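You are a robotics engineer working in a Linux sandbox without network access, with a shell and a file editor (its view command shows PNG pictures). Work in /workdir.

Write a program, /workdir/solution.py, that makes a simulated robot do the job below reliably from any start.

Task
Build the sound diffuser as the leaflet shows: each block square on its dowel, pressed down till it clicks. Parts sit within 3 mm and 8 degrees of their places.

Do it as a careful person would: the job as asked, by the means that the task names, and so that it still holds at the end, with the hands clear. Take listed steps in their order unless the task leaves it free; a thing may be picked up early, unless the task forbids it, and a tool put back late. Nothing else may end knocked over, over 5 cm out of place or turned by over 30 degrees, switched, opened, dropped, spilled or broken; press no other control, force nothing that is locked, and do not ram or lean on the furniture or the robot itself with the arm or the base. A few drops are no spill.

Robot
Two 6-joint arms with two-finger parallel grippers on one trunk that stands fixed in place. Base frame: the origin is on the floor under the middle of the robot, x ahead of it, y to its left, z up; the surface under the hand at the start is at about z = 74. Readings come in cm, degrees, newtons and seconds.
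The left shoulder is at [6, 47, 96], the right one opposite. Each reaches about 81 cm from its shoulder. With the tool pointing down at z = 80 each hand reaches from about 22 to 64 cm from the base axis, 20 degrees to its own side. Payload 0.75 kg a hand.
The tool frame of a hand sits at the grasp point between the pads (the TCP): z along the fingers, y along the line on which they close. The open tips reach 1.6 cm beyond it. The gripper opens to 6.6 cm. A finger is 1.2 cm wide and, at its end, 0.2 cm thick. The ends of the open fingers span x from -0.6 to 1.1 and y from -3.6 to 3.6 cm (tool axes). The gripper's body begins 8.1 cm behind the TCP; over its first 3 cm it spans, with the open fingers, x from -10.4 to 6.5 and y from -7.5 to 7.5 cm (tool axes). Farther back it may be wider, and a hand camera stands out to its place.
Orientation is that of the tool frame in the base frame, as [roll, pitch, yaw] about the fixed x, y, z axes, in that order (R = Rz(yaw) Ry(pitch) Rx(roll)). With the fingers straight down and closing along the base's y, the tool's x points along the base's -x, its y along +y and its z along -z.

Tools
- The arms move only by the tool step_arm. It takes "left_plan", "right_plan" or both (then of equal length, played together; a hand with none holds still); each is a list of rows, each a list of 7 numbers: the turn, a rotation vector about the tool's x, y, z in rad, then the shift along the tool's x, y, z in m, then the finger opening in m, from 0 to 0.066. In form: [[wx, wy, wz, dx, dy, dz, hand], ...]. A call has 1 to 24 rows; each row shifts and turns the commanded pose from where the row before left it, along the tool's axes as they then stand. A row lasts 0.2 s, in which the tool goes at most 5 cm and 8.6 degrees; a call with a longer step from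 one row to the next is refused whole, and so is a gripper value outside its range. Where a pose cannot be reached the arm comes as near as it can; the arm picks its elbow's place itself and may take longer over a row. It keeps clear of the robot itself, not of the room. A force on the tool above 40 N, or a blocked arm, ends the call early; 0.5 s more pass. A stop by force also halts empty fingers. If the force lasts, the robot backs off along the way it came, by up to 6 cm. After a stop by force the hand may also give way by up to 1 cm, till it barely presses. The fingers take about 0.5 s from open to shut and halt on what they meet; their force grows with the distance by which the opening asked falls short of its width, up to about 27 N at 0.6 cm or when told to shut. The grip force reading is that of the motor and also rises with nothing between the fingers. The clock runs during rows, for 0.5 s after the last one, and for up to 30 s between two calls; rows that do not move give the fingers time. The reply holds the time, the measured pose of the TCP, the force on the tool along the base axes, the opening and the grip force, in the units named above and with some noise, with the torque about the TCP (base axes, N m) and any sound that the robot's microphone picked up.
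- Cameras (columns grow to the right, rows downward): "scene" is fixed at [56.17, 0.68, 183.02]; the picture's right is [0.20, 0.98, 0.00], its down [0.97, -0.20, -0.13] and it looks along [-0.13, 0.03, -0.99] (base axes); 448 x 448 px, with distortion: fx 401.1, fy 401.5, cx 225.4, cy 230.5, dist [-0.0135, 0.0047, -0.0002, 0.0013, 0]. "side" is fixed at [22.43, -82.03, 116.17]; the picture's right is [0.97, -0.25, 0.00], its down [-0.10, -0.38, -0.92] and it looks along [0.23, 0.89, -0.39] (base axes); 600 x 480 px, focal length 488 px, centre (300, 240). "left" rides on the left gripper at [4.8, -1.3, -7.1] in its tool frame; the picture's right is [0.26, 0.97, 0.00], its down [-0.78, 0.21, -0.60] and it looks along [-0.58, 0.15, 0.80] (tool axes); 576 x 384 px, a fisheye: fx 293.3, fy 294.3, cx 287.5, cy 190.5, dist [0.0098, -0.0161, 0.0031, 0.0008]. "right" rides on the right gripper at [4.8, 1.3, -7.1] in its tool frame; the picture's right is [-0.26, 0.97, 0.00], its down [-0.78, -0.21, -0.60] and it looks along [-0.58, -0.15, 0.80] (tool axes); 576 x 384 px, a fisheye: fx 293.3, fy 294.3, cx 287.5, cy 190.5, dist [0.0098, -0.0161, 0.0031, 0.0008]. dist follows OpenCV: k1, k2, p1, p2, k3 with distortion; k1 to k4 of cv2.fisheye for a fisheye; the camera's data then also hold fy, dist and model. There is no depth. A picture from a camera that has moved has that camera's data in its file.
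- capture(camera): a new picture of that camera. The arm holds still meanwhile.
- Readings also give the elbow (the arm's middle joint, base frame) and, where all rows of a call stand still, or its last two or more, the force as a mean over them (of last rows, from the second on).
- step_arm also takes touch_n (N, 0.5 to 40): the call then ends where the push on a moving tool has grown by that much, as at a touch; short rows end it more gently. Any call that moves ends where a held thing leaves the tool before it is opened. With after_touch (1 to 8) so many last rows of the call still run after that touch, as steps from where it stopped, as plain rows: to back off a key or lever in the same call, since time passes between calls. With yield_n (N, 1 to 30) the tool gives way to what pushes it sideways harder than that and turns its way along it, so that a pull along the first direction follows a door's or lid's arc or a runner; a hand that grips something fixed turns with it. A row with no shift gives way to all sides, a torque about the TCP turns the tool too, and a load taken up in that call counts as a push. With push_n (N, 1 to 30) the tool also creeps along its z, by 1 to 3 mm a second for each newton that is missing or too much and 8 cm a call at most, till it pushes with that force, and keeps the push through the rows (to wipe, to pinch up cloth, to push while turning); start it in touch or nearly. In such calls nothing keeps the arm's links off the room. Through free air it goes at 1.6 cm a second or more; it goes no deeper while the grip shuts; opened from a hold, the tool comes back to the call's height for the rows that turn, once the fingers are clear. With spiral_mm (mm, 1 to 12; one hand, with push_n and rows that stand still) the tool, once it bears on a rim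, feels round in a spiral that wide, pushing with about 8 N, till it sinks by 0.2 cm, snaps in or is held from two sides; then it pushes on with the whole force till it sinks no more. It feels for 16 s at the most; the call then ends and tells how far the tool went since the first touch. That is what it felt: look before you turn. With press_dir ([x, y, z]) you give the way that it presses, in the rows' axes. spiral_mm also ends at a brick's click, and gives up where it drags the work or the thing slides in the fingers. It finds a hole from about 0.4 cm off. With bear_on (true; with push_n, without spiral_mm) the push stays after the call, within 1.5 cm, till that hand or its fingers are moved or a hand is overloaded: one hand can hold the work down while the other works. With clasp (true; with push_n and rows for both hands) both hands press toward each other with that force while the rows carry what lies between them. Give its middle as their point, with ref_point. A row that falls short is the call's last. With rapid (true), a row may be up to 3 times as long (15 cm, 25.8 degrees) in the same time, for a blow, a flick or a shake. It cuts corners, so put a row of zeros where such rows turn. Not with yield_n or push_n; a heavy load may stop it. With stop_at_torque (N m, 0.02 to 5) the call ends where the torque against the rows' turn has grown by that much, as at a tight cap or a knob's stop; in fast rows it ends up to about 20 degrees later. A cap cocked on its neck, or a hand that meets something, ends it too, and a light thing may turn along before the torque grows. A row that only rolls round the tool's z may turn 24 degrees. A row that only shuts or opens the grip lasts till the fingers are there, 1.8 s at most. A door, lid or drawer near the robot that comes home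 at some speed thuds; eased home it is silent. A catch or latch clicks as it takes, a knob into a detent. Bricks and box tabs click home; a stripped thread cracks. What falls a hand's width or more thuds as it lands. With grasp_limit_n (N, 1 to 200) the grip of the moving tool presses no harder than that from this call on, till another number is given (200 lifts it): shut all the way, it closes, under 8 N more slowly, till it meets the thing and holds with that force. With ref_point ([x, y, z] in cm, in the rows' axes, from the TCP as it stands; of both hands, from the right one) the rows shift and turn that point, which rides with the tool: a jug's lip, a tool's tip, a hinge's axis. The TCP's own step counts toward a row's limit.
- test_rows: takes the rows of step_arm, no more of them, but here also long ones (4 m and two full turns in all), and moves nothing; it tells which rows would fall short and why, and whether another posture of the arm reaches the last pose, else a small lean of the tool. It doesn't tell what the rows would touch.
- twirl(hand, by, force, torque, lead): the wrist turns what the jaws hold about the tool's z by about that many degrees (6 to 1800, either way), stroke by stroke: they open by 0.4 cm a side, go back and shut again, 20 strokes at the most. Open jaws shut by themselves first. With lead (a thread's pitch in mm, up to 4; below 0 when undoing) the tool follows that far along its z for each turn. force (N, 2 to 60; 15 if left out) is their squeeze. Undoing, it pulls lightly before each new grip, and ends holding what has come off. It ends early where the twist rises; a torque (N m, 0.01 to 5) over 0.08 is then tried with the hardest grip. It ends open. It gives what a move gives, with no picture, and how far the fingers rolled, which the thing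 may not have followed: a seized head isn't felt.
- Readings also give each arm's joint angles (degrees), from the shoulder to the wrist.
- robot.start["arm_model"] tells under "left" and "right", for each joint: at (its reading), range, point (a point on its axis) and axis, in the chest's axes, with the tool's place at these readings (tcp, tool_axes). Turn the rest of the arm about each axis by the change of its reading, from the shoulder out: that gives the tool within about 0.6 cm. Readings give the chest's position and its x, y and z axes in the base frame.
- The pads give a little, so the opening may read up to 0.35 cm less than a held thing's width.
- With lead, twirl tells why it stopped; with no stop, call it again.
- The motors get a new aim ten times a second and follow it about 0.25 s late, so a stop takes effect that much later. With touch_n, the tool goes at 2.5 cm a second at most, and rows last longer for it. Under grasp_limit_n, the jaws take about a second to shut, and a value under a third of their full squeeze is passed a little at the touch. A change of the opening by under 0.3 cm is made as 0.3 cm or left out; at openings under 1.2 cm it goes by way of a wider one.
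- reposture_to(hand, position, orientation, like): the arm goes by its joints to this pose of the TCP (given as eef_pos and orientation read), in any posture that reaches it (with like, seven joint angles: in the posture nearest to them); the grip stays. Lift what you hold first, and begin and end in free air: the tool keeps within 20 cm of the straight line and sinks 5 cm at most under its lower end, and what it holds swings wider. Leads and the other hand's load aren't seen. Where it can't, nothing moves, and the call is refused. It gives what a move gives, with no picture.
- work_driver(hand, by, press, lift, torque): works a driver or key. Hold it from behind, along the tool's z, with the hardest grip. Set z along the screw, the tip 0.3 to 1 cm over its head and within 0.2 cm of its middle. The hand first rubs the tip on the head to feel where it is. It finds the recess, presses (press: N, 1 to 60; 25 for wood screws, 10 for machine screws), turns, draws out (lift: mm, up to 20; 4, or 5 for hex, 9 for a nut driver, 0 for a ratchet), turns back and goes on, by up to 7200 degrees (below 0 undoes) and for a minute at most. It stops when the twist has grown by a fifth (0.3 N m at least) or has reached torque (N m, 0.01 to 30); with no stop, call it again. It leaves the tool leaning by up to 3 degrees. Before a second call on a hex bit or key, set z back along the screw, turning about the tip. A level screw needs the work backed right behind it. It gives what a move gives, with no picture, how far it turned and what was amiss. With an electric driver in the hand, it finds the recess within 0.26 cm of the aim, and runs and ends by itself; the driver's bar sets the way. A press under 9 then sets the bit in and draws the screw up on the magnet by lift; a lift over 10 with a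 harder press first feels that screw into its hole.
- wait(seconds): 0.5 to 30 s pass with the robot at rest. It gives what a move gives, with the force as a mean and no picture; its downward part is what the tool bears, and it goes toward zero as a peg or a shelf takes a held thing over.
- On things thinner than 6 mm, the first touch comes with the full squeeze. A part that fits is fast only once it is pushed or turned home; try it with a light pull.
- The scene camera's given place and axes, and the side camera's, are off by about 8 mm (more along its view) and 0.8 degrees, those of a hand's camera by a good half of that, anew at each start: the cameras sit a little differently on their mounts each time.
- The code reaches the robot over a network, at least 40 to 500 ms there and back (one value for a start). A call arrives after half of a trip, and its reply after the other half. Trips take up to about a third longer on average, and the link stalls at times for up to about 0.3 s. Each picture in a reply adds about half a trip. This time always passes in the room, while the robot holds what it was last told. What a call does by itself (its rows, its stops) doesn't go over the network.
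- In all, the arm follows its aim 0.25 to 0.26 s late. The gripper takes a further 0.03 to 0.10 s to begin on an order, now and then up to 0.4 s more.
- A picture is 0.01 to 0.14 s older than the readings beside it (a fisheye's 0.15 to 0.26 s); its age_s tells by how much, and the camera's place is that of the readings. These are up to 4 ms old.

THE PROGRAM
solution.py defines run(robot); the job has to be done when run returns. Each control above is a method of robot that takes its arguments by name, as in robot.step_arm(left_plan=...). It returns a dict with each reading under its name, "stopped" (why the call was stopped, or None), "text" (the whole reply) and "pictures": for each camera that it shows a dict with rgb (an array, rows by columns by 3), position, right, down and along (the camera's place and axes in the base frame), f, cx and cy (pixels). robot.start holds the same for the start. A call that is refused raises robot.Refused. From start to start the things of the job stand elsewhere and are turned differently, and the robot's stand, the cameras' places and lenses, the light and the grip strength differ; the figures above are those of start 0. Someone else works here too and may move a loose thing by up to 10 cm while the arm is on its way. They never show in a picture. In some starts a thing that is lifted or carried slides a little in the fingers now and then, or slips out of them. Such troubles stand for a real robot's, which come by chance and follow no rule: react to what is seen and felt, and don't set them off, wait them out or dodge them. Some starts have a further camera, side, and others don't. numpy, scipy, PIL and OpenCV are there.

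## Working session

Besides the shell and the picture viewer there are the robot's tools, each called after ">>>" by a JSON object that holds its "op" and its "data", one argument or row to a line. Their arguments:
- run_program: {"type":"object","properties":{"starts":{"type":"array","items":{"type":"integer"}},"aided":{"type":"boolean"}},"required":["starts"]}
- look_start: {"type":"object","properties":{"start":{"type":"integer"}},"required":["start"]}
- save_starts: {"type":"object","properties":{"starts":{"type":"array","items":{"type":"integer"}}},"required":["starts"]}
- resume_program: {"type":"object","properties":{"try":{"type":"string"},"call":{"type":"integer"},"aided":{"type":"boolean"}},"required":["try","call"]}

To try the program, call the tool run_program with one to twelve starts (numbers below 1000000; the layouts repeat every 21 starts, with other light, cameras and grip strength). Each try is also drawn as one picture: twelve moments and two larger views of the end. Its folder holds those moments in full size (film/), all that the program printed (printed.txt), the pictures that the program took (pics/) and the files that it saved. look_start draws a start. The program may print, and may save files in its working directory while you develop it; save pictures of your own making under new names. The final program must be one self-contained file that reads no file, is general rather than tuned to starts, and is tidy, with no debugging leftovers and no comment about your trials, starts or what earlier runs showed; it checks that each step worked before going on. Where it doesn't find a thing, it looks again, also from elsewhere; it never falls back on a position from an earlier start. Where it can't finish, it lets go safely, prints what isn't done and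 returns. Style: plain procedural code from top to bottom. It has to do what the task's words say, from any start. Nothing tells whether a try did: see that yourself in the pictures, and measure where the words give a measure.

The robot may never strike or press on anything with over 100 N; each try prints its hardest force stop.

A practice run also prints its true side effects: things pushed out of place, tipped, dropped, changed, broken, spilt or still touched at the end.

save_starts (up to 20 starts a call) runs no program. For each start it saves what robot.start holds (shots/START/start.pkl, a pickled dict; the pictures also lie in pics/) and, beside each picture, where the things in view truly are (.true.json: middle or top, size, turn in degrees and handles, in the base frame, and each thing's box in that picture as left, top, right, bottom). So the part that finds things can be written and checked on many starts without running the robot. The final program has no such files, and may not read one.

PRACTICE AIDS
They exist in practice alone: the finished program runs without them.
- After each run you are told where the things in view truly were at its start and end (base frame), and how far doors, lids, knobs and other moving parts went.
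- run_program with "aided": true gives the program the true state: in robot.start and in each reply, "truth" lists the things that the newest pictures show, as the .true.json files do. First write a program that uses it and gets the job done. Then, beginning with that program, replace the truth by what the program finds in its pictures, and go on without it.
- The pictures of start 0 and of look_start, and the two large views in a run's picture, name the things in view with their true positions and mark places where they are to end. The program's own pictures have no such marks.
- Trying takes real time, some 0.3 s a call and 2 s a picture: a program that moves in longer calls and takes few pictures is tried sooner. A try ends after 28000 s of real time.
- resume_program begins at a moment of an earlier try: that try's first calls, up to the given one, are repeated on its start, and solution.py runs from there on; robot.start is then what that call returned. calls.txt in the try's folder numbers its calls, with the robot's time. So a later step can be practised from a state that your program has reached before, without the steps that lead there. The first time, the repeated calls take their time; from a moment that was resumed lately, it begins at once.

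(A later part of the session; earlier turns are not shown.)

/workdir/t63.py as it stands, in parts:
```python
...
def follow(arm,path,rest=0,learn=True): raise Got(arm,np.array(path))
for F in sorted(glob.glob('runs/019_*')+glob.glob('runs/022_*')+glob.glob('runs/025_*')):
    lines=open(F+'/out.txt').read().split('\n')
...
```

>>> {"op": "run_program", "data": {
  "starts": [248,249,250,251,252,253,254,255,256,257,258,259]
}}

```text
start 248: the program ran to its end; ended at 1055 s after 878 calls; force stops 0; side effects: none; picture: runs/027_start248/film.png
truly, at the start (base frame, cm): diffuser board middle [49.5, 2.0, 74.6], turned -90.0 degrees; cream diffuser block middle [57.2, 29.4, 75.2], turned 57.0 degrees; cream diffuser block middle [31.8, 6.0, 75.2], turned -175.0 degrees; cream diffuser block middle [32.9, -13.7, 75.2], turned 174.0 degrees; cream diffuser block middle [31.7, -2.2, 75.2], turned -59.0 degrees; orange diffuser block middle [51.1, 20.8, 76.0], turned -79.0 degrees; orange diffuser block middle [34.0, 15.2, 76.0], turned -80.0 degrees; orange diffuser block middle [42.8, 16.8, 76.0], turned -100.0 degrees; orange diffuser block middle [31.8, -22.6, 76.0], turned 135.0 degrees; teal diffuser block middle [47.5, 29.2, 76.0], turned -13.0 degrees; teal diffuser block middle [49.1, -13.8, 76.0], turned 46.0 degrees; teal diffuser block middle [59.8, 37.7, 76.0], turned -4.0 degrees; teal diffuser block middle [54.3, -23.4, 76.0], turned -80.0 degrees; brown diffuser block middle [42.1, 39.8, 76.0], turned -143.0 degrees; brown diffuser block middle [66.6, 29.4, 76.0], turned 73.0 degrees; brown diffuser block middle [43.7, -27.9, 76.0], turned -176.0 degrees
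truly, at the end (base frame, cm): diffuser board middle [48.8, 1.9, 74.6], turned -91.0 degrees; cream diffuser block middle [41.5, 8.3, 76.5], turned 89.0 degrees; cream diffuser block middle [41.3, -0.1, 76.5], turned 179.0 degrees; cream diffuser block middle [45.4, -4.4, 76.5], turned -89.0 degrees; cream diffuser block middle [54.0, 3.8, 76.5], turned 89.0 degrees; orange diffuser block middle [41.2, -4.3, 77.7], turned 178.0 degrees; orange diffuser block middle [49.9, 8.1, 77.7], turned 179.0 degrees; orange diffuser block middle [45.6, 4.0, 77.7], turned 178.0 degrees; orange diffuser block middle [53.8, -4.6, 77.7], turned -91.0 degrees; teal diffuser block middle [54.1, 8.0, 79.0], turned 89.0 degrees; teal diffuser block middle [49.6, -4.5, 79.0], turned -92.0 degrees; teal diffuser block middle [41.4, 4.1, 79.0], turned 89.0 degrees; teal diffuser block middle [45.5, -0.2, 79.0], turned 178.0 degrees; brown diffuser block middle [49.8, 3.9, 80.2], turned 89.0 degrees; brown diffuser block middle [45.7, 8.2, 80.2], turned 89.0 degrees; brown diffuser block middle [53.9, -0.4, 80.2], turned -91.0 degrees
all blocks have clicked home
setbacks 1 clock 1054.8 looks 192 home 15

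start 249: the program ran to its end; ended at 1268 s after 911 calls; force stops 0; side effects: none; picture: runs/027_start249/film.png
truly, at the start (base frame, cm): diffuser board middle [49.5, 12.0, 74.6], turned -90.0 degrees; cream diffuser block middle [57.0, 36.3, 75.2], turned 99.0 degrees; cream diffuser block middle [46.6, -12.3, 75.2], turned 45.0 degrees; cream diffuser block middle [56.2, -17.2, 75.2], turned 171.0 degrees; cream diffuser block middle [51.7, -2.9, 75.2], turned -137.0 degrees; orange diffuser block middle [45.3, 35.6, 76.0], turned 85.0 degrees; orange diffuser block middle [31.3, 3.6, 76.0], turned 80.0 degrees; orange diffuser block middle [32.3, 37.7, 76.0], turned -165.0 degrees; orange diffuser block middle [58.4, -6.9, 76.0], turned -95.0 degrees; teal diffuser block middle [67.1, 37.8, 76.0], turned -58.0 degrees; teal diffuser block middle [32.1, 17.4, 76.0], turned -6.0 degrees; teal diffuser block middle [37.2, 29.5, 76.0], turned -150.0 degrees; teal diffuser block middle [31.7, -7.1, 76.0], turned -48.0 degrees; brown diffuser block middle [55.1, 26.8, 76.0], turned 148.0 degrees; brown diffuser block middle [55.8, 47.9, 76.0], turned 168.0 degrees; brown diffuser block middle [41.6, -1.2, 76.0], turned 162.0 degrees
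truly, at the end (base frame, cm): diffuser board middle [49.4, 12.0, 74.6], turned -89.0 degrees; cream diffuser block middle [54.5, 14.2, 76.5], turned 0.0 degrees; cream diffuser block middle [41.9, 9.8, 76.5], turned 3.0 degrees; cream diffuser block middle [46.2, 5.7, 76.5], turned -179.0 degrees; cream diffuser block middle [41.8, 18.2, 76.5], turned -88.0 degrees; orange diffuser block middle [54.6, 5.8, 77.7], turned 91.0 degrees; orange diffuser block middle [50.2, 18.3, 77.7], turned 91.0 degrees; orange diffuser block middle [46.1, 14.1, 77.7], turned -180.0 degrees; orange diffuser block middle [42.0, 5.6, 77.7], turned -89.0 degrees; teal diffuser block middle [41.9, 14.0, 79.0], turned 2.0 degrees; teal diffuser block middle [54.4, 18.4, 79.0], turned 1.0 degrees; teal diffuser block middle [50.4, 5.7, 79.0], turned -179.0 degrees; teal diffuser block middle [46.1, 9.9, 79.0], turned 92.0 degrees; brown diffuser block middle [50.3, 14.1, 80.2], turned 91.0 degrees; brown diffuser block middle [54.5, 10.0, 80.2], turned -179.0 degrees; brown diffuser block middle [46.0, 18.3, 80.2], turned -179.0 degrees
all blocks have clicked home
setbacks 1 clock 1268.0 looks 205 home 15

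start 250: the program ran to its end; ended at 1097 s after 873 calls; force stops 0; side effects: none; picture: runs/027_start250/film.png
truly, at the start (base frame, cm): diffuser board middle [49.5, 12.0, 74.6], turned -90.0 degrees; cream diffuser block middle [50.4, 26.5, 75.2], turned 104.0 degrees; cream diffuser block middle [44.9, -13.1, 75.2], turned 161.0 degrees; cream diffuser block middle [31.0, -12.4, 75.2], turned -56.0 degrees; cream diffuser block middle [32.6, 7.9, 75.2], turned -166.0 degrees; orange diffuser block middle [59.1, 36.8, 76.0], turned 162.0 degrees; orange diffuser block middle [71.3, 41.9, 76.0], turned 93.0 degrees; orange diffuser block middle [58.8, 26.4, 76.0], turned -67.0 degrees; orange diffuser block middle [58.8, -7.2, 76.0], turned -121.0 degrees; teal diffuser block middle [29.7, 45.1, 76.0], turned -2.0 degrees; teal diffuser block middle [44.0, -3.1, 76.0], turned 163.0 degrees; teal diffuser block middle [39.8, 45.8, 76.0], turned 77.0 degrees; teal diffuser block middle [36.4, -19.8, 76.0], turned 82.0 degrees; brown diffuser block middle [50.0, 47.2, 76.0], turned -35.0 degrees; brown diffuser block middle [36.3, 30.2, 76.0], turned 101.0 degrees; brown diffuser block middle [34.1, -2.8, 76.0], turned 87.0 degrees
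truly, at the end (base frame, cm): diffuser board middle [48.8, 12.1, 74.6], turned -91.0 degrees; cream diffuser block middle [53.9, 14.2, 76.5], turned -91.0 degrees; cream diffuser block middle [41.3, 18.5, 76.5], turned 89.0 degrees; cream diffuser block middle [41.2, 10.1, 76.5], turned -1.0 degrees; cream diffuser block middle [45.4, 5.9, 76.5], turned 0.0 degrees; orange diffuser block middle [41.2, 5.9, 77.7], turned 90.0 degrees; orange diffuser block middle [45.5, 14.3, 77.7], turned 179.0 degrees; orange diffuser block middle [49.7, 18.4, 77.7], turned 180.0 degrees; orange diffuser block middle [53.8, 5.8, 77.7], turned 0.0 degrees; teal diffuser block middle [53.9, 18.4, 79.0], turned 90.0 degrees; teal diffuser block middle [41.3, 14.3, 79.0], turned 179.0 degrees; teal diffuser block middle [45.4, 10.1, 79.0], turned 90.0 degrees; teal diffuser block middle [49.6, 5.8, 79.0], turned -90.0 degrees; brown diffuser block middle [49.7, 14.2, 80.2], turned 90.0 degrees; brown diffuser block middle [53.8, 10.0, 80.2], turned 89.0 degrees; brown diffuser block middle [45.5, 18.5, 80.2], turned 0.0 degrees
all blocks have clicked home
setbacks None clock 1096.4 looks 198 home 15

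start 251: the program ran to its end; ended at 1012 s after 819 calls; force stops 0; side effects: none; picture: runs/027_start251/film.png
truly, at the start (base frame, cm): diffuser board middle [49.5, -3.0, 74.6], turned -90.0 degrees; cream diffuser block middle [33.1, 15.8, 75.2], turned 98.0 degrees; cream diffuser block middle [31.8, 8.6, 75.2], turned -67.0 degrees; cream diffuser block middle [31.4, -8.8, 75.2], turned 133.0 degrees; cream diffuser block middle [51.0, -29.3, 75.2], turned -28.0 degrees; orange diffuser block middle [30.2, 28.7, 76.0], turned 102.0 degrees; orange diffuser block middle [40.5, 12.4, 76.0], turned -121.0 degrees; orange diffuser block middle [65.0, 22.5, 76.0], turned 66.0 degrees; orange diffuser block middle [58.7, -18.4, 76.0], turned 49.0 degrees; teal diffuser block middle [41.6, 34.6, 76.0], turned -110.0 degrees; teal diffuser block middle [69.5, -31.4, 76.0], turned 93.0 degrees; teal diffuser block middle [57.4, 34.5, 76.0], turned 159.0 degrees; teal diffuser block middle [42.4, -20.7, 76.0], turned 164.0 degrees; brown diffuser block middle [54.3, 18.7, 76.0], turned -129.0 degrees; brown diffuser block middle [42.7, 22.2, 76.0], turned -134.0 degrees; brown diffuser block middle [33.2, -29.9, 76.0], turned -170.0 degrees
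truly, at the end (base frame, cm): diffuser board middle [49.3, -3.7, 74.6], turned -91.0 degrees; cream diffuser block middle [41.8, 2.7, 76.5], turned 90.0 degrees; cream diffuser block middle [54.4, -1.6, 76.5], turned -90.0 degrees; cream diffuser block middle [45.9, -9.9, 76.5], turned -1.0 degrees; cream diffuser block middle [41.7, -5.7, 76.5], turned -91.0 degrees; orange diffuser block middle [46.0, -1.5, 77.7], turned 179.0 degrees; orange diffuser block middle [50.2, 2.6, 77.7], turned 179.0 degrees; orange diffuser block middle [41.7, -9.9, 77.7], turned 179.0 degrees; orange diffuser block middle [54.3, -10.0, 77.7], turned -90.0 degrees; teal diffuser block middle [54.4, 2.6, 79.0], turned 89.0 degrees; teal diffuser block middle [45.9, -5.7, 79.0], turned 89.0 degrees; teal diffuser block middle [50.1, -10.0, 79.0], turned 180.0 degrees; teal diffuser block middle [41.8, -1.5, 79.0], turned 180.0 degrees; brown diffuser block middle [46.0, 2.7, 80.2], turned 89.0 degrees; brown diffuser block middle [50.2, -1.6, 80.2], turned 89.0 degrees; brown diffuser block middle [54.3, -5.8, 80.2], turned -180.0 degrees
all blocks have clicked home
setbacks None clock 1011.6 looks 184 home 15

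start 252: the program ran to its end; ended at 1253 s after 918 calls; force stops 0; side effects: none; picture: runs/027_start252/film.png
truly, at the start (base frame, cm): diffuser board middle [42.7, 4.4, 74.6], turned 87.0 degrees; cream diffuser block middle [35.7, 18.4, 75.2], turned -78.0 degrees; cream diffuser block middle [33.8, -11.7, 75.2], turned -101.0 degrees; cream diffuser block middle [34.9, -29.9, 75.2], turned 162.0 degrees; cream diffuser block middle [47.6, -28.6, 75.2], turned 134.0 degrees; orange diffuser block middle [34.1, 26.0, 76.0], turned -125.0 degrees; orange diffuser block middle [56.0, 21.7, 76.0], turned 171.0 degrees; orange diffuser block middle [44.7, 22.9, 76.0], turned -23.0 degrees; orange diffuser block middle [44.7, -11.0, 76.0], turned 59.0 degrees; teal diffuser block middle [56.9, 33.9, 76.0], turned -8.0 degrees; teal diffuser block middle [33.4, -20.4, 76.0], turned -67.0 degrees; teal diffuser block middle [61.1, 10.5, 76.0], turned 64.0 degrees; teal diffuser block middle [71.2, -25.0, 76.0], turned -13.0 degrees; brown diffuser block middle [58.9, -7.9, 76.0], turned 55.0 degrees; brown diffuser block middle [34.3, 36.1, 76.0], turned 130.0 degrees; brown diffuser block middle [48.9, -19.6, 76.0], turned 24.0 degrees
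truly, at the end (base frame, cm): diffuser board middle [41.6, 4.8, 74.6], turned 86.0 degrees; cream diffuser block middle [49.3, 6.4, 76.5], turned 176.0 degrees; cream diffuser block middle [36.4, 3.0, 76.5], turned 86.0 degrees; cream diffuser block middle [48.7, -2.0, 76.5], turned 87.0 degrees; cream diffuser block middle [45.3, 10.8, 76.5], turned 175.0 degrees; orange diffuser block middle [44.8, 2.5, 77.7], turned 86.0 degrees; orange diffuser block middle [40.3, -1.5, 77.7], turned 176.0 degrees; orange diffuser block middle [49.5, 10.5, 77.7], turned 85.0 degrees; orange diffuser block middle [37.0, 11.4, 77.7], turned 87.0 degrees; teal diffuser block middle [45.1, 6.6, 79.0], turned 86.0 degrees; teal diffuser block middle [49.0, 2.2, 79.0], turned -93.0 degrees; teal diffuser block middle [41.2, 11.1, 79.0], turned 175.0 degrees; teal diffuser block middle [36.1, -1.2, 79.0], turned 176.0 degrees; brown diffuser block middle [36.7, 7.2, 80.2], turned -94.0 degrees; brown diffuser block middle [44.5, -1.7, 80.2], turned 85.0 degrees; brown diffuser block middle [40.6, 2.7, 80.2], turned 177.0 degrees
all blocks have clicked home
setbacks 2 clock 1252.7 looks 210 home 15

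start 253: the program ran to its end; ended at 1340 s after 944 calls; force stops 0; side effects: none; picture: runs/027_start253/film.png
truly, at the start (base frame, cm): diffuser board middle [39.4, -4.1, 74.6], turned -92.0 degrees; cream diffuser block middle [40.9, 14.7, 75.2], turned 27.0 degrees; cream diffuser block middle [48.6, -20.5, 75.2], turned -81.0 degrees; cream diffuser block middle [42.0, -27.2, 75.2], turned 39.0 degrees; cream diffuser block middle [31.9, -20.8, 75.2], turned -13.0 degrees; orange diffuser block middle [57.1, 9.2, 76.0], turned -73.0 degrees; orange diffuser block middle [32.7, 23.0, 76.0], turned -100.0 degrees; orange diffuser block middle [48.6, 14.9, 76.0], turned 129.0 degrees; orange diffuser block middle [61.4, -20.7, 76.0], turned 66.0 degrees; teal diffuser block middle [31.9, 15.8, 76.0], turned 14.0 degrees; teal diffuser block middle [53.0, -28.1, 76.0], turned -6.0 degrees; teal diffuser block middle [59.8, 19.8, 76.0], turned 20.0 degrees; teal diffuser block middle [57.6, -1.6, 76.0], turned 50.0 degrees; brown diffuser block middle [58.4, 32.4, 76.0], turned 103.0 degrees; brown diffuser block middle [42.6, 25.5, 76.0], turned -4.0 degrees; brown diffuser block middle [72.9, -30.2, 76.0], turned 12.0 degrees
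truly, at the end (base frame, cm): diffuser board middle [40.3, -4.3, 74.6], turned -92.0 degrees; cream diffuser block middle [36.7, -10.5, 76.5], turned 88.0 degrees; cream diffuser block middle [32.7, -6.1, 76.5], turned -2.0 degrees; cream diffuser block middle [45.5, -2.4, 76.5], turned -1.0 degrees; cream diffuser block middle [33.0, 2.3, 76.5], turned 88.0 degrees; orange diffuser block middle [32.6, -10.3, 77.7], turned -93.0 degrees; orange diffuser block middle [41.4, 1.9, 77.7], turned 87.0 degrees; orange diffuser block middle [37.1, -2.1, 77.7], turned 178.0 degrees; orange diffuser block middle [45.1, -10.8, 77.7], turned -93.0 degrees; teal diffuser block middle [45.6, 1.8, 79.0], turned 177.0 degrees; teal diffuser block middle [32.9, -1.9, 79.0], turned 178.0 degrees; teal diffuser block middle [40.9, -10.6, 79.0], turned -93.0 degrees; teal diffuser block middle [36.9, -6.3, 79.0], turned -93.0 degrees; brown diffuser block middle [37.2, 2.1, 80.2], turned 88.0 degrees; brown diffuser block middle [41.3, -2.2, 80.2], turned 88.0 degrees; brown diffuser block middle [45.3, -6.6, 80.2], turned -92.0 degrees
all blocks have clicked home
setbacks 2 clock 1339.2 looks 210 home 15

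start 254: the program ran to its end; ended at 1169 s after 894 calls; force stops 0; side effects: none; picture: runs/027_start254/film.png
truly, at the start (base frame, cm): diffuser board middle [49.5, 7.0, 74.6], turned -90.0 degrees; cream diffuser block middle [31.3, 5.2, 75.2], turned -10.0 degrees; cream diffuser block middle [30.7, -14.0, 75.2], turned 176.0 degrees; cream diffuser block middle [50.6, -7.4, 75.2], turned 155.0 degrees; cream diffuser block middle [33.7, -2.5, 75.2], turned -3.0 degrees; orange diffuser block middle [37.1, 35.8, 76.0], turned 161.0 degrees; orange diffuser block middle [33.5, 17.8, 76.0], turned 105.0 degrees; orange diffuser block middle [56.0, 41.8, 76.0], turned -21.0 degrees; orange diffuser block middle [58.7, -13.8, 76.0], turned -21.0 degrees; teal diffuser block middle [59.9, 22.7, 76.0], turned 73.0 degrees; teal diffuser block middle [39.4, -19.6, 76.0], turned 18.0 degrees; teal diffuser block middle [44.7, 41.4, 76.0], turned 83.0 degrees; teal diffuser block middle [40.1, -11.3, 76.0], turned -155.0 degrees; brown diffuser block middle [48.1, 25.0, 76.0], turned -39.0 degrees; brown diffuser block middle [62.8, 34.4, 76.0], turned 172.0 degrees; brown diffuser block middle [59.2, -25.7, 76.0], turned 106.0 degrees
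truly, at the end (base frame, cm): diffuser board middle [49.6, 7.6, 74.6], turned -91.0 degrees; cream diffuser block middle [54.8, 9.6, 76.5], turned -91.0 degrees; cream diffuser block middle [42.1, 5.6, 76.5], turned -91.0 degrees; cream diffuser block middle [42.2, 14.0, 76.5], turned 179.0 degrees; cream diffuser block middle [46.3, 1.3, 76.5], turned -1.0 degrees; orange diffuser block middle [50.6, 13.9, 77.7], turned 90.0 degrees; orange diffuser block middle [54.7, 1.2, 77.7], turned 179.0 degrees; orange diffuser block middle [42.1, 1.4, 77.7], turned 89.0 degrees; orange diffuser block middle [46.4, 9.7, 77.7], turned 179.0 degrees; teal diffuser block middle [54.8, 13.8, 79.0], turned 179.0 degrees; teal diffuser block middle [46.3, 5.5, 79.0], turned -180.0 degrees; teal diffuser block middle [50.5, 1.3, 79.0], turned 180.0 degrees; teal diffuser block middle [42.2, 9.8, 79.0], turned 180.0 degrees; brown diffuser block middle [54.7, 5.4, 80.2], turned 179.0 degrees; brown diffuser block middle [50.6, 9.7, 80.2], turned 90.0 degrees; brown diffuser block middle [46.4, 13.9, 80.2], turned 90.0 degrees
all blocks have clicked home
setbacks 1 clock 1168.8 looks 199 home 15

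start 255: the program ran to its end; ended at 1084 s after 867 calls; force stops 0; side effects: none; picture: runs/027_start255/film.png
truly, at the start (base frame, cm): diffuser board middle [40.4, -2.8, 74.6], turned 100.0 degrees; cream diffuser block middle [33.5, 16.1, 75.2], turned 12.0 degrees; cream diffuser block middle [59.1, 2.7, 75.2], turned 149.0 degrees; cream diffuser block middle [67.4, -30.8, 75.2], turned 98.0 degrees; cream diffuser block middle [59.1, -25.6, 75.2], turned -171.0 degrees; orange diffuser block middle [40.9, 30.3, 76.0], turned -31.0 degrees; orange diffuser block middle [40.8, 13.1, 76.0], turned 122.0 degrees; orange diffuser block middle [59.9, 14.0, 76.0], turned -57.0 degrees; orange diffuser block middle [45.6, -27.8, 76.0], turned 165.0 degrees; teal diffuser block middle [53.7, 35.0, 76.0], turned -4.0 degrees; teal diffuser block middle [59.2, -8.5, 76.0], turned 178.0 degrees; teal diffuser block middle [52.7, 18.1, 76.0], turned -151.0 degrees; teal diffuser block middle [58.9, -16.9, 76.0], turned 158.0 degrees; brown diffuser block middle [70.3, 27.2, 76.0], turned 69.0 degrees; brown diffuser block middle [43.1, 22.0, 76.0], turned 12.0 degrees; brown diffuser block middle [40.1, -21.4, 76.0], turned 156.0 degrees
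truly, at the end (base frame, cm): diffuser board middle [40.1, -3.5, 74.6], turned 99.0 degrees; cream diffuser block middle [47.2, -0.3, 76.5], turned -81.0 degrees; cream diffuser block middle [35.4, -6.4, 76.5], turned 99.0 degrees; cream diffuser block middle [42.4, 3.2, 76.5], turned 99.0 degrees; cream diffuser block middle [48.5, -8.6, 76.5], turned -171.0 degrees; orange diffuser block middle [46.6, 3.9, 77.7], turned -172.0 degrees; orange diffuser block middle [34.1, 1.9, 77.7], turned 98.0 degrees; orange diffuser block middle [40.2, -9.9, 77.7], turned -171.0 degrees; orange diffuser block middle [43.7, -5.1, 77.7], turned -81.0 degrees; teal diffuser block middle [38.3, 2.6, 79.0], turned -172.0 degrees; teal diffuser block middle [36.0, -10.5, 79.0], turned -171.0 degrees; teal diffuser block middle [47.8, -4.4, 79.0], turned 99.0 degrees; teal diffuser block middle [43.1, -0.9, 79.0], turned -171.0 degrees; brown diffuser block middle [39.5, -5.7, 80.2], turned 9.0 degrees; brown diffuser block middle [34.8, -2.2, 80.2], turned 100.0 degrees; brown diffuser block middle [44.3, -9.2, 80.2], turned -79.0 degrees
all blocks have clicked home
setbacks None clock 1083.6 looks 187 home 15

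start 256: the program ran to its end; ended at 1204 s after 855 calls; force stops 0; side effects: none; picture: runs/027_start256/film.png
truly, at the start (base frame, cm): diffuser board middle [49.5, 7.0, 74.6], turned -90.0 degrees; cream diffuser block middle [48.7, 33.0, 75.2], turned 120.0 degrees; cream diffuser block middle [57.0, -10.9, 75.2], turned -152.0 degrees; cream diffuser block middle [32.5, 6.8, 75.2], turned 57.0 degrees; cream diffuser block middle [43.8, -8.6, 75.2], turned -127.0 degrees; orange diffuser block middle [39.7, 30.8, 76.0], turned 151.0 degrees; orange diffuser block middle [32.0, 14.7, 76.0], turned -124.0 degrees; orange diffuser block middle [31.5, 39.4, 76.0], turned 30.0 degrees; orange diffuser block middle [32.4, -4.9, 76.0], turned -18.0 degrees; teal diffuser block middle [48.0, 21.7, 77.7], turned -95.0 degrees; teal diffuser block middle [47.0, -20.0, 76.0], turned -150.0 degrees; teal diffuser block middle [39.5, 22.8, 76.0], turned 155.0 degrees; teal diffuser block middle [35.0, -14.7, 76.0], turned 19.0 degrees; brown diffuser block middle [58.5, 28.1, 76.0], turned 156.0 degrees; brown diffuser block middle [60.5, 40.2, 76.0], turned -124.0 degrees; brown diffuser block middle [58.5, -18.3, 76.0], turned 2.0 degrees
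truly, at the end (base frame, cm): diffuser board middle [49.3, 7.0, 74.6], turned -90.0 degrees; cream diffuser block middle [46.0, 0.7, 76.5], turned 90.0 degrees; cream diffuser block middle [41.8, 13.3, 76.5], turned 90.0 degrees; cream diffuser block middle [54.4, 9.0, 76.5], turned 0.0 degrees; cream diffuser block middle [41.8, 4.9, 76.5], turned -90.0 degrees; orange diffuser block middle [50.2, 13.3, 77.7], turned 0.0 degrees; orange diffuser block middle [41.8, 0.7, 77.7], turned 90.0 degrees; orange diffuser block middle [54.4, 0.6, 77.7], turned -179.0 degrees; orange diffuser block middle [46.0, 9.1, 77.7], turned 179.0 degrees; teal diffuser block middle [50.2, 0.7, 79.0], turned 0.0 degrees; teal diffuser block middle [41.8, 9.1, 79.0], turned 179.0 degrees; teal diffuser block middle [54.4, 13.2, 79.0], turned 180.0 degrees; teal diffuser block middle [46.0, 4.9, 79.0], turned 180.0 degrees; brown diffuser block middle [50.2, 9.1, 80.2], turned -90.0 degrees; brown diffuser block middle [54.4, 4.8, 80.2], turned 89.0 degrees; brown diffuser block middle [46.0, 13.3, 80.2], turned 89.0 degrees
all blocks have clicked home
setbacks None clock 1203.8 looks 187 home 15

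start 257: the program ran to its end; ended at 1310 s after 929 calls; force stops 0; side effects: none; picture: runs/027_start257/film.png
truly, at the start (base frame, cm): diffuser board middle [49.5, -3.0, 74.6], turned -90.0 degrees; cream diffuser block middle [58.7, 11.6, 75.2], turned -49.0 degrees; cream diffuser block middle [35.9, -20.5, 75.2], turned 179.0 degrees; cream diffuser block middle [30.4, -29.9, 75.2], turned 104.0 degrees; cream diffuser block middle [51.7, 10.8, 75.2], turned -88.0 degrees; orange diffuser block middle [34.3, 12.8, 76.0], turned 141.0 degrees; orange diffuser block middle [42.9, 12.0, 76.0], turned 21.0 degrees; orange diffuser block middle [45.5, 32.5, 76.0], turned 170.0 degrees; orange diffuser block middle [42.6, -28.7, 76.0], turned -64.0 degrees; teal diffuser block middle [56.3, 24.1, 76.0], turned -93.0 degrees; teal diffuser block middle [55.6, -23.5, 76.0], turned 179.0 degrees; teal diffuser block middle [66.1, 30.2, 76.0], turned 70.0 degrees; teal diffuser block middle [57.4, -17.2, 76.0], turned -8.0 degrees; brown diffuser block middle [32.0, -3.7, 76.0], turned 92.0 degrees; brown diffuser block middle [46.7, 23.1, 76.0], turned 35.0 degrees; brown diffuser block middle [33.3, -11.5, 76.0], turned 173.0 degrees
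truly, at the end (base frame, cm): diffuser board middle [49.5, -2.8, 74.6], turned -88.0 degrees; cream diffuser block middle [46.4, -9.1, 76.5], turned 91.0 degrees; cream diffuser block middle [42.1, -5.1, 76.5], turned -179.0 degrees; cream diffuser block middle [54.6, -0.5, 76.5], turned 1.0 degrees; cream diffuser block middle [41.9, 3.3, 76.5], turned -179.0 degrees; orange diffuser block middle [50.3, 3.6, 77.7], turned 92.0 degrees; orange diffuser block middle [42.2, -9.3, 77.7], turned -89.0 degrees; orange diffuser block middle [46.2, -0.7, 77.7], turned -179.0 degrees; orange diffuser block middle [54.8, -8.9, 77.7], turned -178.0 degrees; teal diffuser block middle [54.5, 3.7, 79.0], turned -178.0 degrees; teal diffuser block middle [42.0, -0.9, 79.0], turned -178.0 degrees; teal diffuser block middle [46.3, -4.9, 79.0], turned 91.0 degrees; teal diffuser block middle [50.6, -9.0, 79.0], turned -89.0 degrees; brown diffuser block middle [54.7, -4.7, 80.2], turned -179.0 degrees; brown diffuser block middle [50.4, -0.6, 80.2], turned 91.0 degrees; brown diffuser block middle [46.1, 3.5, 80.2], turned -178.0 degrees
all blocks have clicked home
setbacks None clock 1310.3 looks 217 home 15

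start 258: the program ran to its end; ended at 1192 s after 879 calls; force stops 0; side effects: none; picture: runs/027_start258/film.png
truly, at the start (base frame, cm): diffuser board middle [49.5, 7.0, 74.6], turned -90.0 degrees; cream diffuser block middle [34.1, 30.8, 75.2], turned -153.0 degrees; cream diffuser block middle [59.5, -10.1, 75.2], turned 47.0 degrees; cream diffuser block middle [31.4, -17.5, 75.2], turned -58.0 degrees; cream diffuser block middle [32.1, 11.9, 75.2], turned 1.0 degrees; orange diffuser block middle [59.4, 31.3, 76.0], turned -95.0 degrees; orange diffuser block middle [62.2, 40.9, 76.0], turned 80.0 degrees; orange diffuser block middle [37.3, 23.1, 76.0], turned -179.0 degrees; orange diffuser block middle [29.2, -2.1, 76.0], turned 165.0 degrees; teal diffuser block middle [50.3, 42.5, 76.0], turned 163.0 degrees; teal diffuser block middle [45.3, -10.3, 76.0], turned 108.0 degrees; teal diffuser block middle [69.0, 32.9, 76.0], turned -176.0 degrees; teal diffuser block middle [38.5, -14.4, 76.0], turned 88.0 degrees; brown diffuser block middle [38.9, 42.2, 76.0], turned 71.0 degrees; brown diffuser block middle [50.1, 28.0, 76.0], turned 53.0 degrees; brown diffuser block middle [54.7, -24.1, 76.0], turned 45.0 degrees
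truly, at the end (base frame, cm): diffuser board middle [48.9, 7.3, 74.6], turned -90.0 degrees; cream diffuser block middle [54.0, 9.4, 76.5], turned 0.0 degrees; cream diffuser block middle [41.4, 13.6, 76.5], turned -90.0 degrees; cream diffuser block middle [41.4, 5.2, 76.5], turned 89.0 degrees; cream diffuser block middle [45.5, 1.0, 76.5], turned 89.0 degrees; orange diffuser block middle [45.6, 9.4, 77.7], turned -180.0 degrees; orange diffuser block middle [49.8, 13.6, 77.7], turned 179.0 degrees; orange diffuser block middle [53.9, 1.0, 77.7], turned 180.0 degrees; orange diffuser block middle [41.3, 1.0, 77.7], turned 179.0 degrees; teal diffuser block middle [54.0, 13.6, 79.0], turned 180.0 degrees; teal diffuser block middle [41.4, 9.4, 79.0], turned 179.0 degrees; teal diffuser block middle [49.7, 1.0, 79.0], turned 180.0 degrees; teal diffuser block middle [45.6, 5.2, 79.0], turned -180.0 degrees; brown diffuser block middle [54.0, 5.2, 80.2], turned 90.0 degrees; brown diffuser block middle [49.8, 9.4, 80.2], turned 90.0 degrees; brown diffuser block middle [45.6, 13.6, 80.2], turned 90.0 degrees
all blocks have clicked home
setbacks 1 clock 1191.6 looks 199 home 15

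start 259: the program ran to its end; ended at 1029 s after 864 calls; force stops 0; side effects: none; picture: runs/027_start259/film.png
truly, at the start (base frame, cm): diffuser board middle [49.5, 7.0, 74.6], turned -90.0 degrees; cream diffuser block middle [69.8, 37.4, 75.2], turned -168.0 degrees; cream diffuser block middle [31.9, 6.6, 75.2], turned 20.0 degrees; cream diffuser block middle [31.1, -2.5, 75.2], turned -44.0 degrees; cream diffuser block middle [42.4, -16.2, 75.2], turned 111.0 degrees; orange diffuser block middle [31.7, 26.8, 76.0], turned 111.0 degrees; orange diffuser block middle [38.7, 28.1, 76.0], turned 72.0 degrees; orange diffuser block middle [41.4, 39.5, 76.0], turned 157.0 degrees; orange diffuser block middle [43.3, -7.2, 76.0], turned -56.0 degrees; teal diffuser block middle [51.5, 29.6, 76.0], turned 1.0 degrees; teal diffuser block middle [54.7, -8.1, 76.0], turned -155.0 degrees; teal diffuser block middle [50.9, 38.7, 76.0], turned 42.0 degrees; teal diffuser block middle [57.9, -19.0, 76.0], turned 144.0 degrees; brown diffuser block middle [60.3, 20.6, 76.0], turned -62.0 degrees; brown diffuser block middle [43.0, 20.7, 76.0], turned 3.0 degrees; brown diffuser block middle [34.1, -13.4, 76.0], turned 81.0 degrees
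truly, at the end (base frame, cm): diffuser board middle [49.8, 7.0, 74.6], turned -93.0 degrees; cream diffuser block middle [42.2, 5.2, 76.5], turned 177.0 degrees; cream diffuser block middle [55.0, 8.8, 76.5], turned 177.0 degrees; cream diffuser block middle [46.1, 0.8, 76.5], turned -94.0 degrees; cream diffuser block middle [42.6, 13.6, 76.5], turned -3.0 degrees; orange diffuser block middle [46.6, 9.2, 77.7], turned 177.0 degrees; orange diffuser block middle [54.5, 0.4, 77.7], turned 178.0 degrees; orange diffuser block middle [51.0, 13.2, 77.7], turned 177.0 degrees; orange diffuser block middle [42.0, 1.0, 77.7], turned -93.0 degrees; teal diffuser block middle [55.2, 13.0, 79.0], turned 177.0 degrees; teal diffuser block middle [46.4, 5.0, 79.0], turned 178.0 degrees; teal diffuser block middle [50.3, 0.6, 79.0], turned 87.0 degrees; teal diffuser block middle [42.4, 9.4, 79.0], turned -2.0 degrees; brown diffuser block middle [50.8, 9.0, 80.2], turned 88.0 degrees; brown diffuser block middle [46.8, 13.4, 80.2], turned 87.0 degrees; brown diffuser block middle [54.8, 4.6, 80.2], turned 87.0 degrees
all blocks have clicked home
setbacks 1 clock 1028.5 looks 188 home 15
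```

```bash
cd /workdir
python3 ev.py runs/027_* | cut -c1-220; for f in runs/027_*; do echo $f; grep -E "SETBACK|STOP|EXCEPTION|fault 0\.(0[1-9]|[1-9])" $f/out.txt | cut -c1-200 | head -8; done
```

```text
027_start248 | setbacks 1 clock 1054.8 looks 192 home 15 |  | slips 0 hauls 1 seeks 0 noclick 2
       {'the block has slid in the fingers': 1}
027_start249 | setbacks 1 clock 1268.0 looks 205 home 15 |  | slips 0 hauls 0 seeks 0 noclick 1
       {'the cream block is not as it was': 1}
027_start250 | setbacks None clock 1096.4 looks 198 home 15 |  | slips 0 hauls 1 seeks 0 noclick 0
027_start251 | setbacks None clock 1011.6 looks 184 home 15 |  | slips 0 hauls 2 seeks 0 noclick 0
027_start252 | setbacks 2 clock 1252.7 looks 210 home 15 |  | slips 0 hauls 2 seeks 0 noclick 2
       {'the block has slid in the fingers': 1, "a pose is out of the right arm's reach": 1}
027_start253 | setbacks 2 clock 1339.2 looks 210 home 15 |  | slips 1 hauls 0 seeks 1 noclick 1
       {'the orange block is not as it was': 1, 'the left arm was stopped': 1}
027_start254 | setbacks 1 clock 1168.8 looks 199 home 15 |  | slips 1 hauls 0 seeks 0 noclick 1
       {'the left arm was stopped': 1}
027_start255 | setbacks None clock 1083.6 looks 187 home 15 |  | slips 0 hauls 1 seeks 0 noclick 0
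027_start256 | setbacks None clock 1203.8 looks 187 home 15 |  | slips 0 hauls 0 seeks 0 noclick 0
027_start257 | setbacks None clock 1310.3 looks 217 home 15 |  | slips 0 hauls 1 seeks 3 noclick 0
027_start258 | setbacks 1 clock 1191.6 looks 199 home 15 |  | slips 1 hauls 0 seeks 1 noclick 1
       {'the left arm was stopped': 1}
027_start259 | setbacks 1 clock 1028.5 looks 188 home 15 |  | slips 0 hauls 0 seeks 0 noclick 0
       {'the cream block is not as it was': 1}
runs/027_start248
SETBACK the block has slid in the fingers 707.5
runs/027_start249
SETBACK the cream block is not as it was 121.2
runs/027_start250
runs/027_start251
runs/027_start252
SETBACK the block has slid in the fingers 66.6
SETBACK a pose is out of the right arm's reach 1113.3
runs/027_start253
SETBACK the orange block is not as it was 429.7
      STOP ['clock: 1025.2', "left joints allow a turn about the tool's z of: [240.0, -110.0]", 'stopped in row 6 (left hand): the held thing left the tool; the commanded pose is now the measured one'
SETBACK the left arm was stopped 1025.2
runs/027_start254
      STOP ['clock: 894.2', "left joints allow a turn about the tool's z of: [230.0, -120.0]", 'stopped in row 5 (left hand): the held thing left the tool; the commanded pose is now the measured one']
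SETBACK the left arm was stopped 894.2
runs/027_start255
runs/027_start256
runs/027_start257
runs/027_start258
      STOP ['clock: 606.3', "left joints allow a turn about the tool's z of: [160.0, -180.0]", 'stopped in row 6 (left hand): the held thing left the tool; the commanded pose is now the measured one']
SETBACK the left arm was stopped 606.3
runs/027_start259
SETBACK the cream block is not as it was 150.9
```

```bash
cd /workdir; grep -n -B14 -A8 "out of the right" runs/027_start252/out.txt | cut -c1-190; echo; grep -n -E "SEEK|WRONG" runs/027_start257/out.txt | cut -c1-250; sed -i "s#glob.glob('runs/019_\*')+glob.glob('runs/022_\*')+glob.glob('runs/025_\*')#glob.glob(sys.argv[1]+'*')#" t63.py; python3 t63.py runs/027
```

```text
762-  FETCH (0, 2) brown [ 49.99 -23.96  76.  ] [-0.78  0.63  0.  ] cost 3.0 right grip [-0.32  0.    4.76] [ 0.71  0.   -0.71] [-0.71  0.   -0.71] onward 0.3 clock 1090.6
763-      travel right [ 46.28 -20.97  81.2 ] cost 25 fault 0.00 goal [ 50.91  39.28  92.97 -55.08  61.18 -56.87]
764-      [187] right known 16 right 1 vague [] wrong [] sup 99/101
765-    hover miss [ 2.3 -1.5  1.8  0.1  0.  -0.5] moved [ 0.3 -0.7  0.   0.  -0.  -0.1]
766-    grip miss [-0.2  0.3 -1.6 -0.3  0.   0. ] [-3.  -3.9  3. ]
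767-        held 80/81 2829.0 9.0 [ 1.6 -0.2  0.6 -0.1  0.1 -0.3] 0.92
768-      [188] right known 15 right 0 vague [] wrong [] sup 0/0
769-    hold change [ 1.6 -1.   0.6  0.1  0.1 -0.1] True ((81.0, 80.0), 2829.0, 9.0) width 3.92
770-    station 0 [36.87  6.94 80.2 ] cost 1.8 seat [ inf  inf 1.85  inf]
771-      travel right [36.48  6.99 97.98] cost 214 fault 0.00 goal [ 74.25  53.88  30.22 -45.65  85.74  78.13]
772-        held 26/81 2795.0 7.0 [-2.5 -0.3  1.7 -0.2 -1.4 -0.1] 0.29
773-        held 72/78 2755.0 5.0 [-5.  -0.1  5.1 -0.4 -8.2  0. ] 0.83
774-      [189] right known 15 right 4 vague [] wrong [] sup 37/37
775-    hold change [-5.   0.1  5.1 -0.3 -8.2  0.3] True ((78.0, 72.0), 2755.0, 5.0) width 3.92
776:SETBACK a pose is out of the right arm's reach 1113.3
777-    station 50 [ 34. -12.  79.] cost 6.8 seat [inf inf inf inf]
778-      travel right [ 34.18 -12.36  86.99] cost 220 fault 0.00 goal [  35.81   25.7   100.31   42.58   60.81 -111.05]
779-        held 77/78 2774.0 0.0 [-0.1 -0.2  0.1 -0.1 -1.  -0.1] 0.91
780-      [190] right known 15 right 6 vague [0] wrong [] sup 190/234
781-    hold change [-0.1 -0.1  0.1  0.3 -1.  -0.1] True ((78.0, 77.0), 2774.0, 0.0) width 3.92
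782-    set down miss [ 0.4 -0.2 -0.2 -0.2  0.  -0.1] [ 1.6 -1.   3.4]
783-      [191] right known 16 right 7 vague [0] wrong [] sup 273/317
784-      [192] scene known 16 right 12 vague [] wrong [] sup 115/126

31:      WRONG [('brown', None, ([37.44, -8.36, 76.  ]), ([56., 14.]), 297.0, 389.0)]
70:  SEEK ['brown']
88:      WRONG [('brown', None, ([21.21,  1.98, 76.  ]), ([32.,  1.]), 124.0, 15.0)]
195:  SEEK ['brown']
243:      WRONG [('brown', None, ([ 37.02, -10.57,  76.93]), ([22.,  2.]), 62.0, 81.0)]
247:  SEEK ['brown']
398:      WRONG [('brown', None, ([31.55, -7.89, 76.  ]), ([50.,  7.]), 600.0, 0.0)]
463:      WRONG [('brown', None, ([ 21.47, -17.91,  74.98]), ([30.,  1.]), 16.0, 165.0)]
492:      WRONG [('orange', None, ([34.98, 13.36, 76.  ]), ([73.,  1.]), 266.0, 714.0)]
027_start253 brown row 6 of 33 stop [56.11 33.82 90.11] found [56.58 34.91 76.  ]
     2 [57.6  33.59 83.25] low 7.2 axis z 0.01
     3 [57.21 34.07 86.16] low 10.1 axis z 0.01
     4 [56.74 34.34 88.5 ] low 12.4 axis z 0.02
     5 [56.7  33.48 88.43] low 12.0 axis z 0.04
     6 [56.64 32.65 88.34] low 11.7 axis z 0.06
     7 [56.57 31.83 88.25] low 11.3 axis z 0.10
027_start254 brown row 5 of 30 stop [51.9  25.17 90.31] found [51.74 27.63 76.  ]
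     1 [51.19 25.92 80.18] low 4.1 axis z 0.01
     2 [51.81 25.92 83.04] low 7.0 axis z 0.00
     3 [52.2  25.91 85.55] low 9.5 axis z 0.01
     4 [52.07 25.2  85.96] low 9.7 axis z 0.01
     5 [51.93 24.5  86.36] low 9.9 axis z 0.02
     6 [51.78 23.82 86.73] low 10.1 axis z 0.03
runs/027_start258 no travel     grip miss [-1.7  1.9 -1.2  0.6  0.5  0.2] [0.6 0.1 2.3]
```

```bash
cd /workdir; grep -n -E "SEEK|WRONG|FETCH|holes|HAUL|\[[0-9]+\] .*known (14|15|13)" runs/027_start257/out.txt | grep -v "known 15.*\(left\|right\)xx" | cut -c1-150 | sed -n 1,12p; echo ...;  sed -n 28,34p runs/027_start257/out.txt | cut -c1-170; sed -n 66,92p runs/027_start257/out.txt | cut -c1-170;  sed -n 192,250p runs/027_start257/out.txt | grep -v -E "held|line up|level|press" | cut -c1-170
```

```text
18:      [0] scene known 14 right 14 vague [3] wrong [] sup 256/283
19:      [1] left known 14 right 10 vague [] wrong [] sup 296/310
20:      [2] left known 14 right 11 vague [] wrong [] sup 572/601
24:      [3] left known 15 right 9 vague [3] wrong [] sup 441/484
25:      [4] left known 15 right 8 vague [] wrong [] sup 341/353
27:      [5] right known 15 right 11 vague [] wrong [] sup 338/354
31:      WRONG [('brown', None, ([37.44, -8.36, 76.  ]), ([56., 14.]), 297.0, 389.0)]
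52:      [7] right known 15 right 8 vague [3] wrong [] sup 470/524
63:      [8] right known 15 right 5 vague [] wrong [] sup 294/333
66:      [9] scene known 15 right 15 vague [3] wrong [] sup 264/297
69:      [10] scene known 15 right 14 vague [2, 3] wrong [] sup 263/297
70:  SEEK ['brown']
...
        try brown [(0.0, 23, ([61.  , 61.44, 76.  ]), False)]
        try brown [(0.49, 199, ([ 37.18, -11.32,  79.  ]), False), (0.75, 217, ([37.43, -8.36, 76.  ]), False)]
      [6] right known 16 right 12 vague [3] wrong [] sup 548/605
      WRONG [('brown', None, ([37.44, -8.36, 76.  ]), ([56., 14.]), 297.0, 389.0)]
        try brown [(1.0, 241, ([ 34.22, -11.09,  76.  ]), True)]
          rival 0.0 258 [ 37.39 -11.77  74.89] [-0.17  0.25  0.95]
          rival 0.0 257 [ 38.28 -12.66  73.69] [ 0.34 -0.39 -0.86]
      [9] scene known 15 right 15 vague [3] wrong [] sup 264/297
        try brown [(0.0, 39, ([31.61, -0.31, 79.  ]), False), (1.0, 47, ([32.72, -3.17, 76.  ]), True)]
        try brown [(0.9, 46, ([ 34.15, -11.09,  76.  ]), True)]
      [10] scene known 15 right 14 vague [2, 3] wrong [] sup 263/297
  SEEK ['brown']
        try brown [(0.0, 39, ([31.62, -0.28, 79.  ]), False), (1.0, 46, ([32.71, -3.16, 76.  ]), True)]
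        try brown [(0.9, 47, ([ 34.15, -11.09,  76.  ]), True)]
      [11] scene known 15 right 15 vague [3] wrong [] sup 267/297
      travel right [ 37.92 -14.96  85.22] cost 64 fault 0.00 goal [  37.37   18.59  110.87   28.97   38.46 -161.36]
        try brown [(0.55, 333, ([21.33,  1.85, 76.  ]), False)]
          rival 0.0 445 [ 34.89 -10.43  81.08] [ 0.64 -0.19 -0.74]
          rival 0.0 294 [ 32.6  -10.36  80.7 ] [0.41 0.06 0.91]
          rival 0.0 251 [30.76 -4.64 81.61] [ 0.19  0.95 -0.25]
          rival 0.0 240 [31.   -4.4  80.77] [-0.21 -0.88  0.42]
          rival 0.0 234 [32.82 -8.91 83.34] [ 0.87 -0.33  0.37]
          rival 0.0 232 [33.14 -9.85 82.82] [-0.74  0.16 -0.65]
          rival 0.0 226 [33.07 -9.2  83.26] [ 0.81 -0.32  0.5 ]
          rival 0.0 209 [32.89 -8.76 82.92] [ 0.83 -0.24  0.51]
        tilted brown 0.0 4
      [12] right known 16 right 9 vague [3, 8] wrong [] sup 369/456
  FETCH (0, 1) cream [ 31.43 -29.68  75.25] [-0.  0.  1.] cost 8.4 right grip [ 0.32 -0.    1.01] [-0.71  0.   -0.71] [ 0.71 -0.   -0.71] onward 7.8 clock 59.5
      travel right [ 31.51 -29.99  79.7 ] cost 25 fault 0.00 goal [   5.85   22.79  133.19   61.82   55.46 -148.39]
      WRONG [('brown', None, ([21.21,  1.98, 76.  ]), ([32.,  1.]), 124.0, 15.0)]
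        try brown [(0.73, 89, ([31. , -7.5, 76. ]), True)]
          rival 0.0 1862 [ 29.86 -43.44  82.67] [-0.72 -0.16 -0.67]
          rival 0.0 1782 [ 34.26 -68.9   88.41] [0.54 0.55 0.63]
          rival 0.0 1648 [ 35.3  -63.56  88.94] [ 0.63 -0.52  0.58]
      [19] right known 15 right 5 vague [] wrong [] sup 270/291
        try brown [(0.64, 46, ([32.33, -0.83, 79.  ]), True), (1.0, 55, ([32.6 , -3.17, 76.  ]), True)]
      [20] scene known 15 right 12 vague [] wrong [] sup 172/188
  SEEK ['brown']
      travel right [ 26. -50. 105.] cost 81 fault 0.00 goal [-10.28 -29.58 119.9    1.34  93.5   -8.97]
        try brown [(0.56, 41, ([31.49, -0.4 , 79.  ]), False), (0.96, 48, ([32.52, -3.18, 76.  ]), True)]
      [21] scene known 16 right 13 vague [2, 8, 14] wrong [] sup 268/304
  FETCH (3, 0) cream [52.18 11.6  75.25] [-0. -0.  1.] cost 3.0 left grip [-0.18  0.    0.86] [-0.21  0.   -0.98] [ 0.98 -0.   -0.21] onward 3.0 clock 117.8
      travel left [52.36 11.61 79.7 ] cost 69 fault 0.00 goal [ 41.17  52.41  57.73 -10.55  62.01  45.46]
      [22] left known 16 right 7 vague [] wrong [] sup 314/322
    hover miss [ 1.9  3.1  4.1 -0.1 -0.2 -0.1] moved [-0.3 -0.4  0.   0.  -0.  -0.2]
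    grip miss [ 2.8  2.4  2.6 -0.5 -0.5  0.2] [-2.2  1.4  3.2]
      [23] left known 15 right 5 vague [] wrong [] sup 163/177
    hold change [-1.8 -1.9  0.1 -0.6 -0.6  0.4] True ((75.0, 73.0), 1757.0, 0.0) width 3.89
    station 0 [42.68  3.98 76.45] cost inf seat [inf inf inf inf]
    station 0 [42.68  3.98 76.45] cost 3.0 seat [6.96 3.02 3.02 8.31]
      travel left [42.66  4.18 81.2 ] cost 52 fault 0.00 goal [ 47.63  46.92  65.45   8.5   60.17 -48.21]
        try brown [(0.0, 471, ([29.55, -0.47, 76.  ]), False)]
          rival 0.0 497 [31.35  0.86 77.6 ] [-0.22  0.51  0.83]
          rival 0.0 494 [31.5   1.24 78.08] [ 0.24 -0.51 -0.83]
          rival 0.0 487 [31.02  0.73 77.81] [-0.42  0.48  0.77]
          rival 0.0 482 [31.13 -0.25 76.58] [-0.12  0.49  0.86]
          rival 0.0 480 [30.47  0.31 77.57] [-0.6   0.37  0.71]
          rival 0.0 477 [31.2   1.64 77.81] [-0.27  0.5   0.82]
          rival 0.0 469 [31.47 -0.46 77.85] [ 0.13 -0.14 -0.98]
          rival 0.0 468 [30.24  0.15 76.57] [ 0.42 -0.47 -0.78]
        tilted brown 0.0 4
      [24] left known 14 right 7 vague [] wrong [] sup 265/292
    hold change [-0.1  0.   0.2 -0.   0.  -0.1] True ((75.0, 73.0), 1750.0, 0.0) width 3.89
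      [25] left known 14 right 6 vague [] wrong [] sup 271/298
    hold change [ 0.  -0.  -0.1 -0.  -0.1  0.1] True ((75.0, 74.0), 1754.0, 0.0) width 3.89
      ['heard: snap']
        try brown [(0.0, 219, ([ 33.79, -13.13,  76.  ]), True)]
          rival 0.0 250 [ 37.06 -11.28  75.48] [-0.1  -0.83 -0.55]
          rival 0.0 246 [ 35.95 -12.87  75.74] [-0.3  -0.92 -0.26]
          rival 1.0 244 [ 37.17 -10.53  76.95] [-0.1  -0.94 -0.33]
          rival 0.0 242 [ 35.07 -13.13  74.27] [0.47 0.63 0.62]
          rival 0.0 239 [36.44 -5.64 78.72] [ 0.17 -0.93 -0.33]
          rival 0.0 236 [36.   -7.97 76.98] [ 0.21 -0.97 -0.15]
          rival 0.0 227 [ 36.47 -13.08  74.69] [-0.08 -0.79 -0.6 ]
          rival 0.0 223 [ 33.64 -14.31  75.61] [ 0.83  0.55 -0.09]
        tilted brown 1.0 4
      [26] left known 16 right 8 vague [] wrong [] sup 462/505
      WRONG [('brown', None, ([ 37.02, -10.57,  76.93]), ([22.,  2.]), 62.0, 81.0)]
        try brown [(0.0, 41, ([31.5, -0.4, 79. ]), False), (0.96, 50, ([32.65, -3.19, 76.  ]), True)]
        try brown [(0.9, 45, ([ 34.04, -11.14,  76.  ]), True)]
      [27] scene known 15 right 9 vague [3] wrong [] sup 140/160
  SEEK ['brown']
      travel left [ 26.  50. 105.] cost 66 fault 0.00 goal [ -6.79 -29.32 120.13  -0.59  90.32  -9.56]
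        try brown [(0.0, 40, ([31.53, -0.31, 79.  ]), False), (0.96, 48, ([32.64, -3.2 , 76.  ]), True)]
        try brown [(0.9, 46, ([ 34.03, -11.15,  76.  ]), True)]
```

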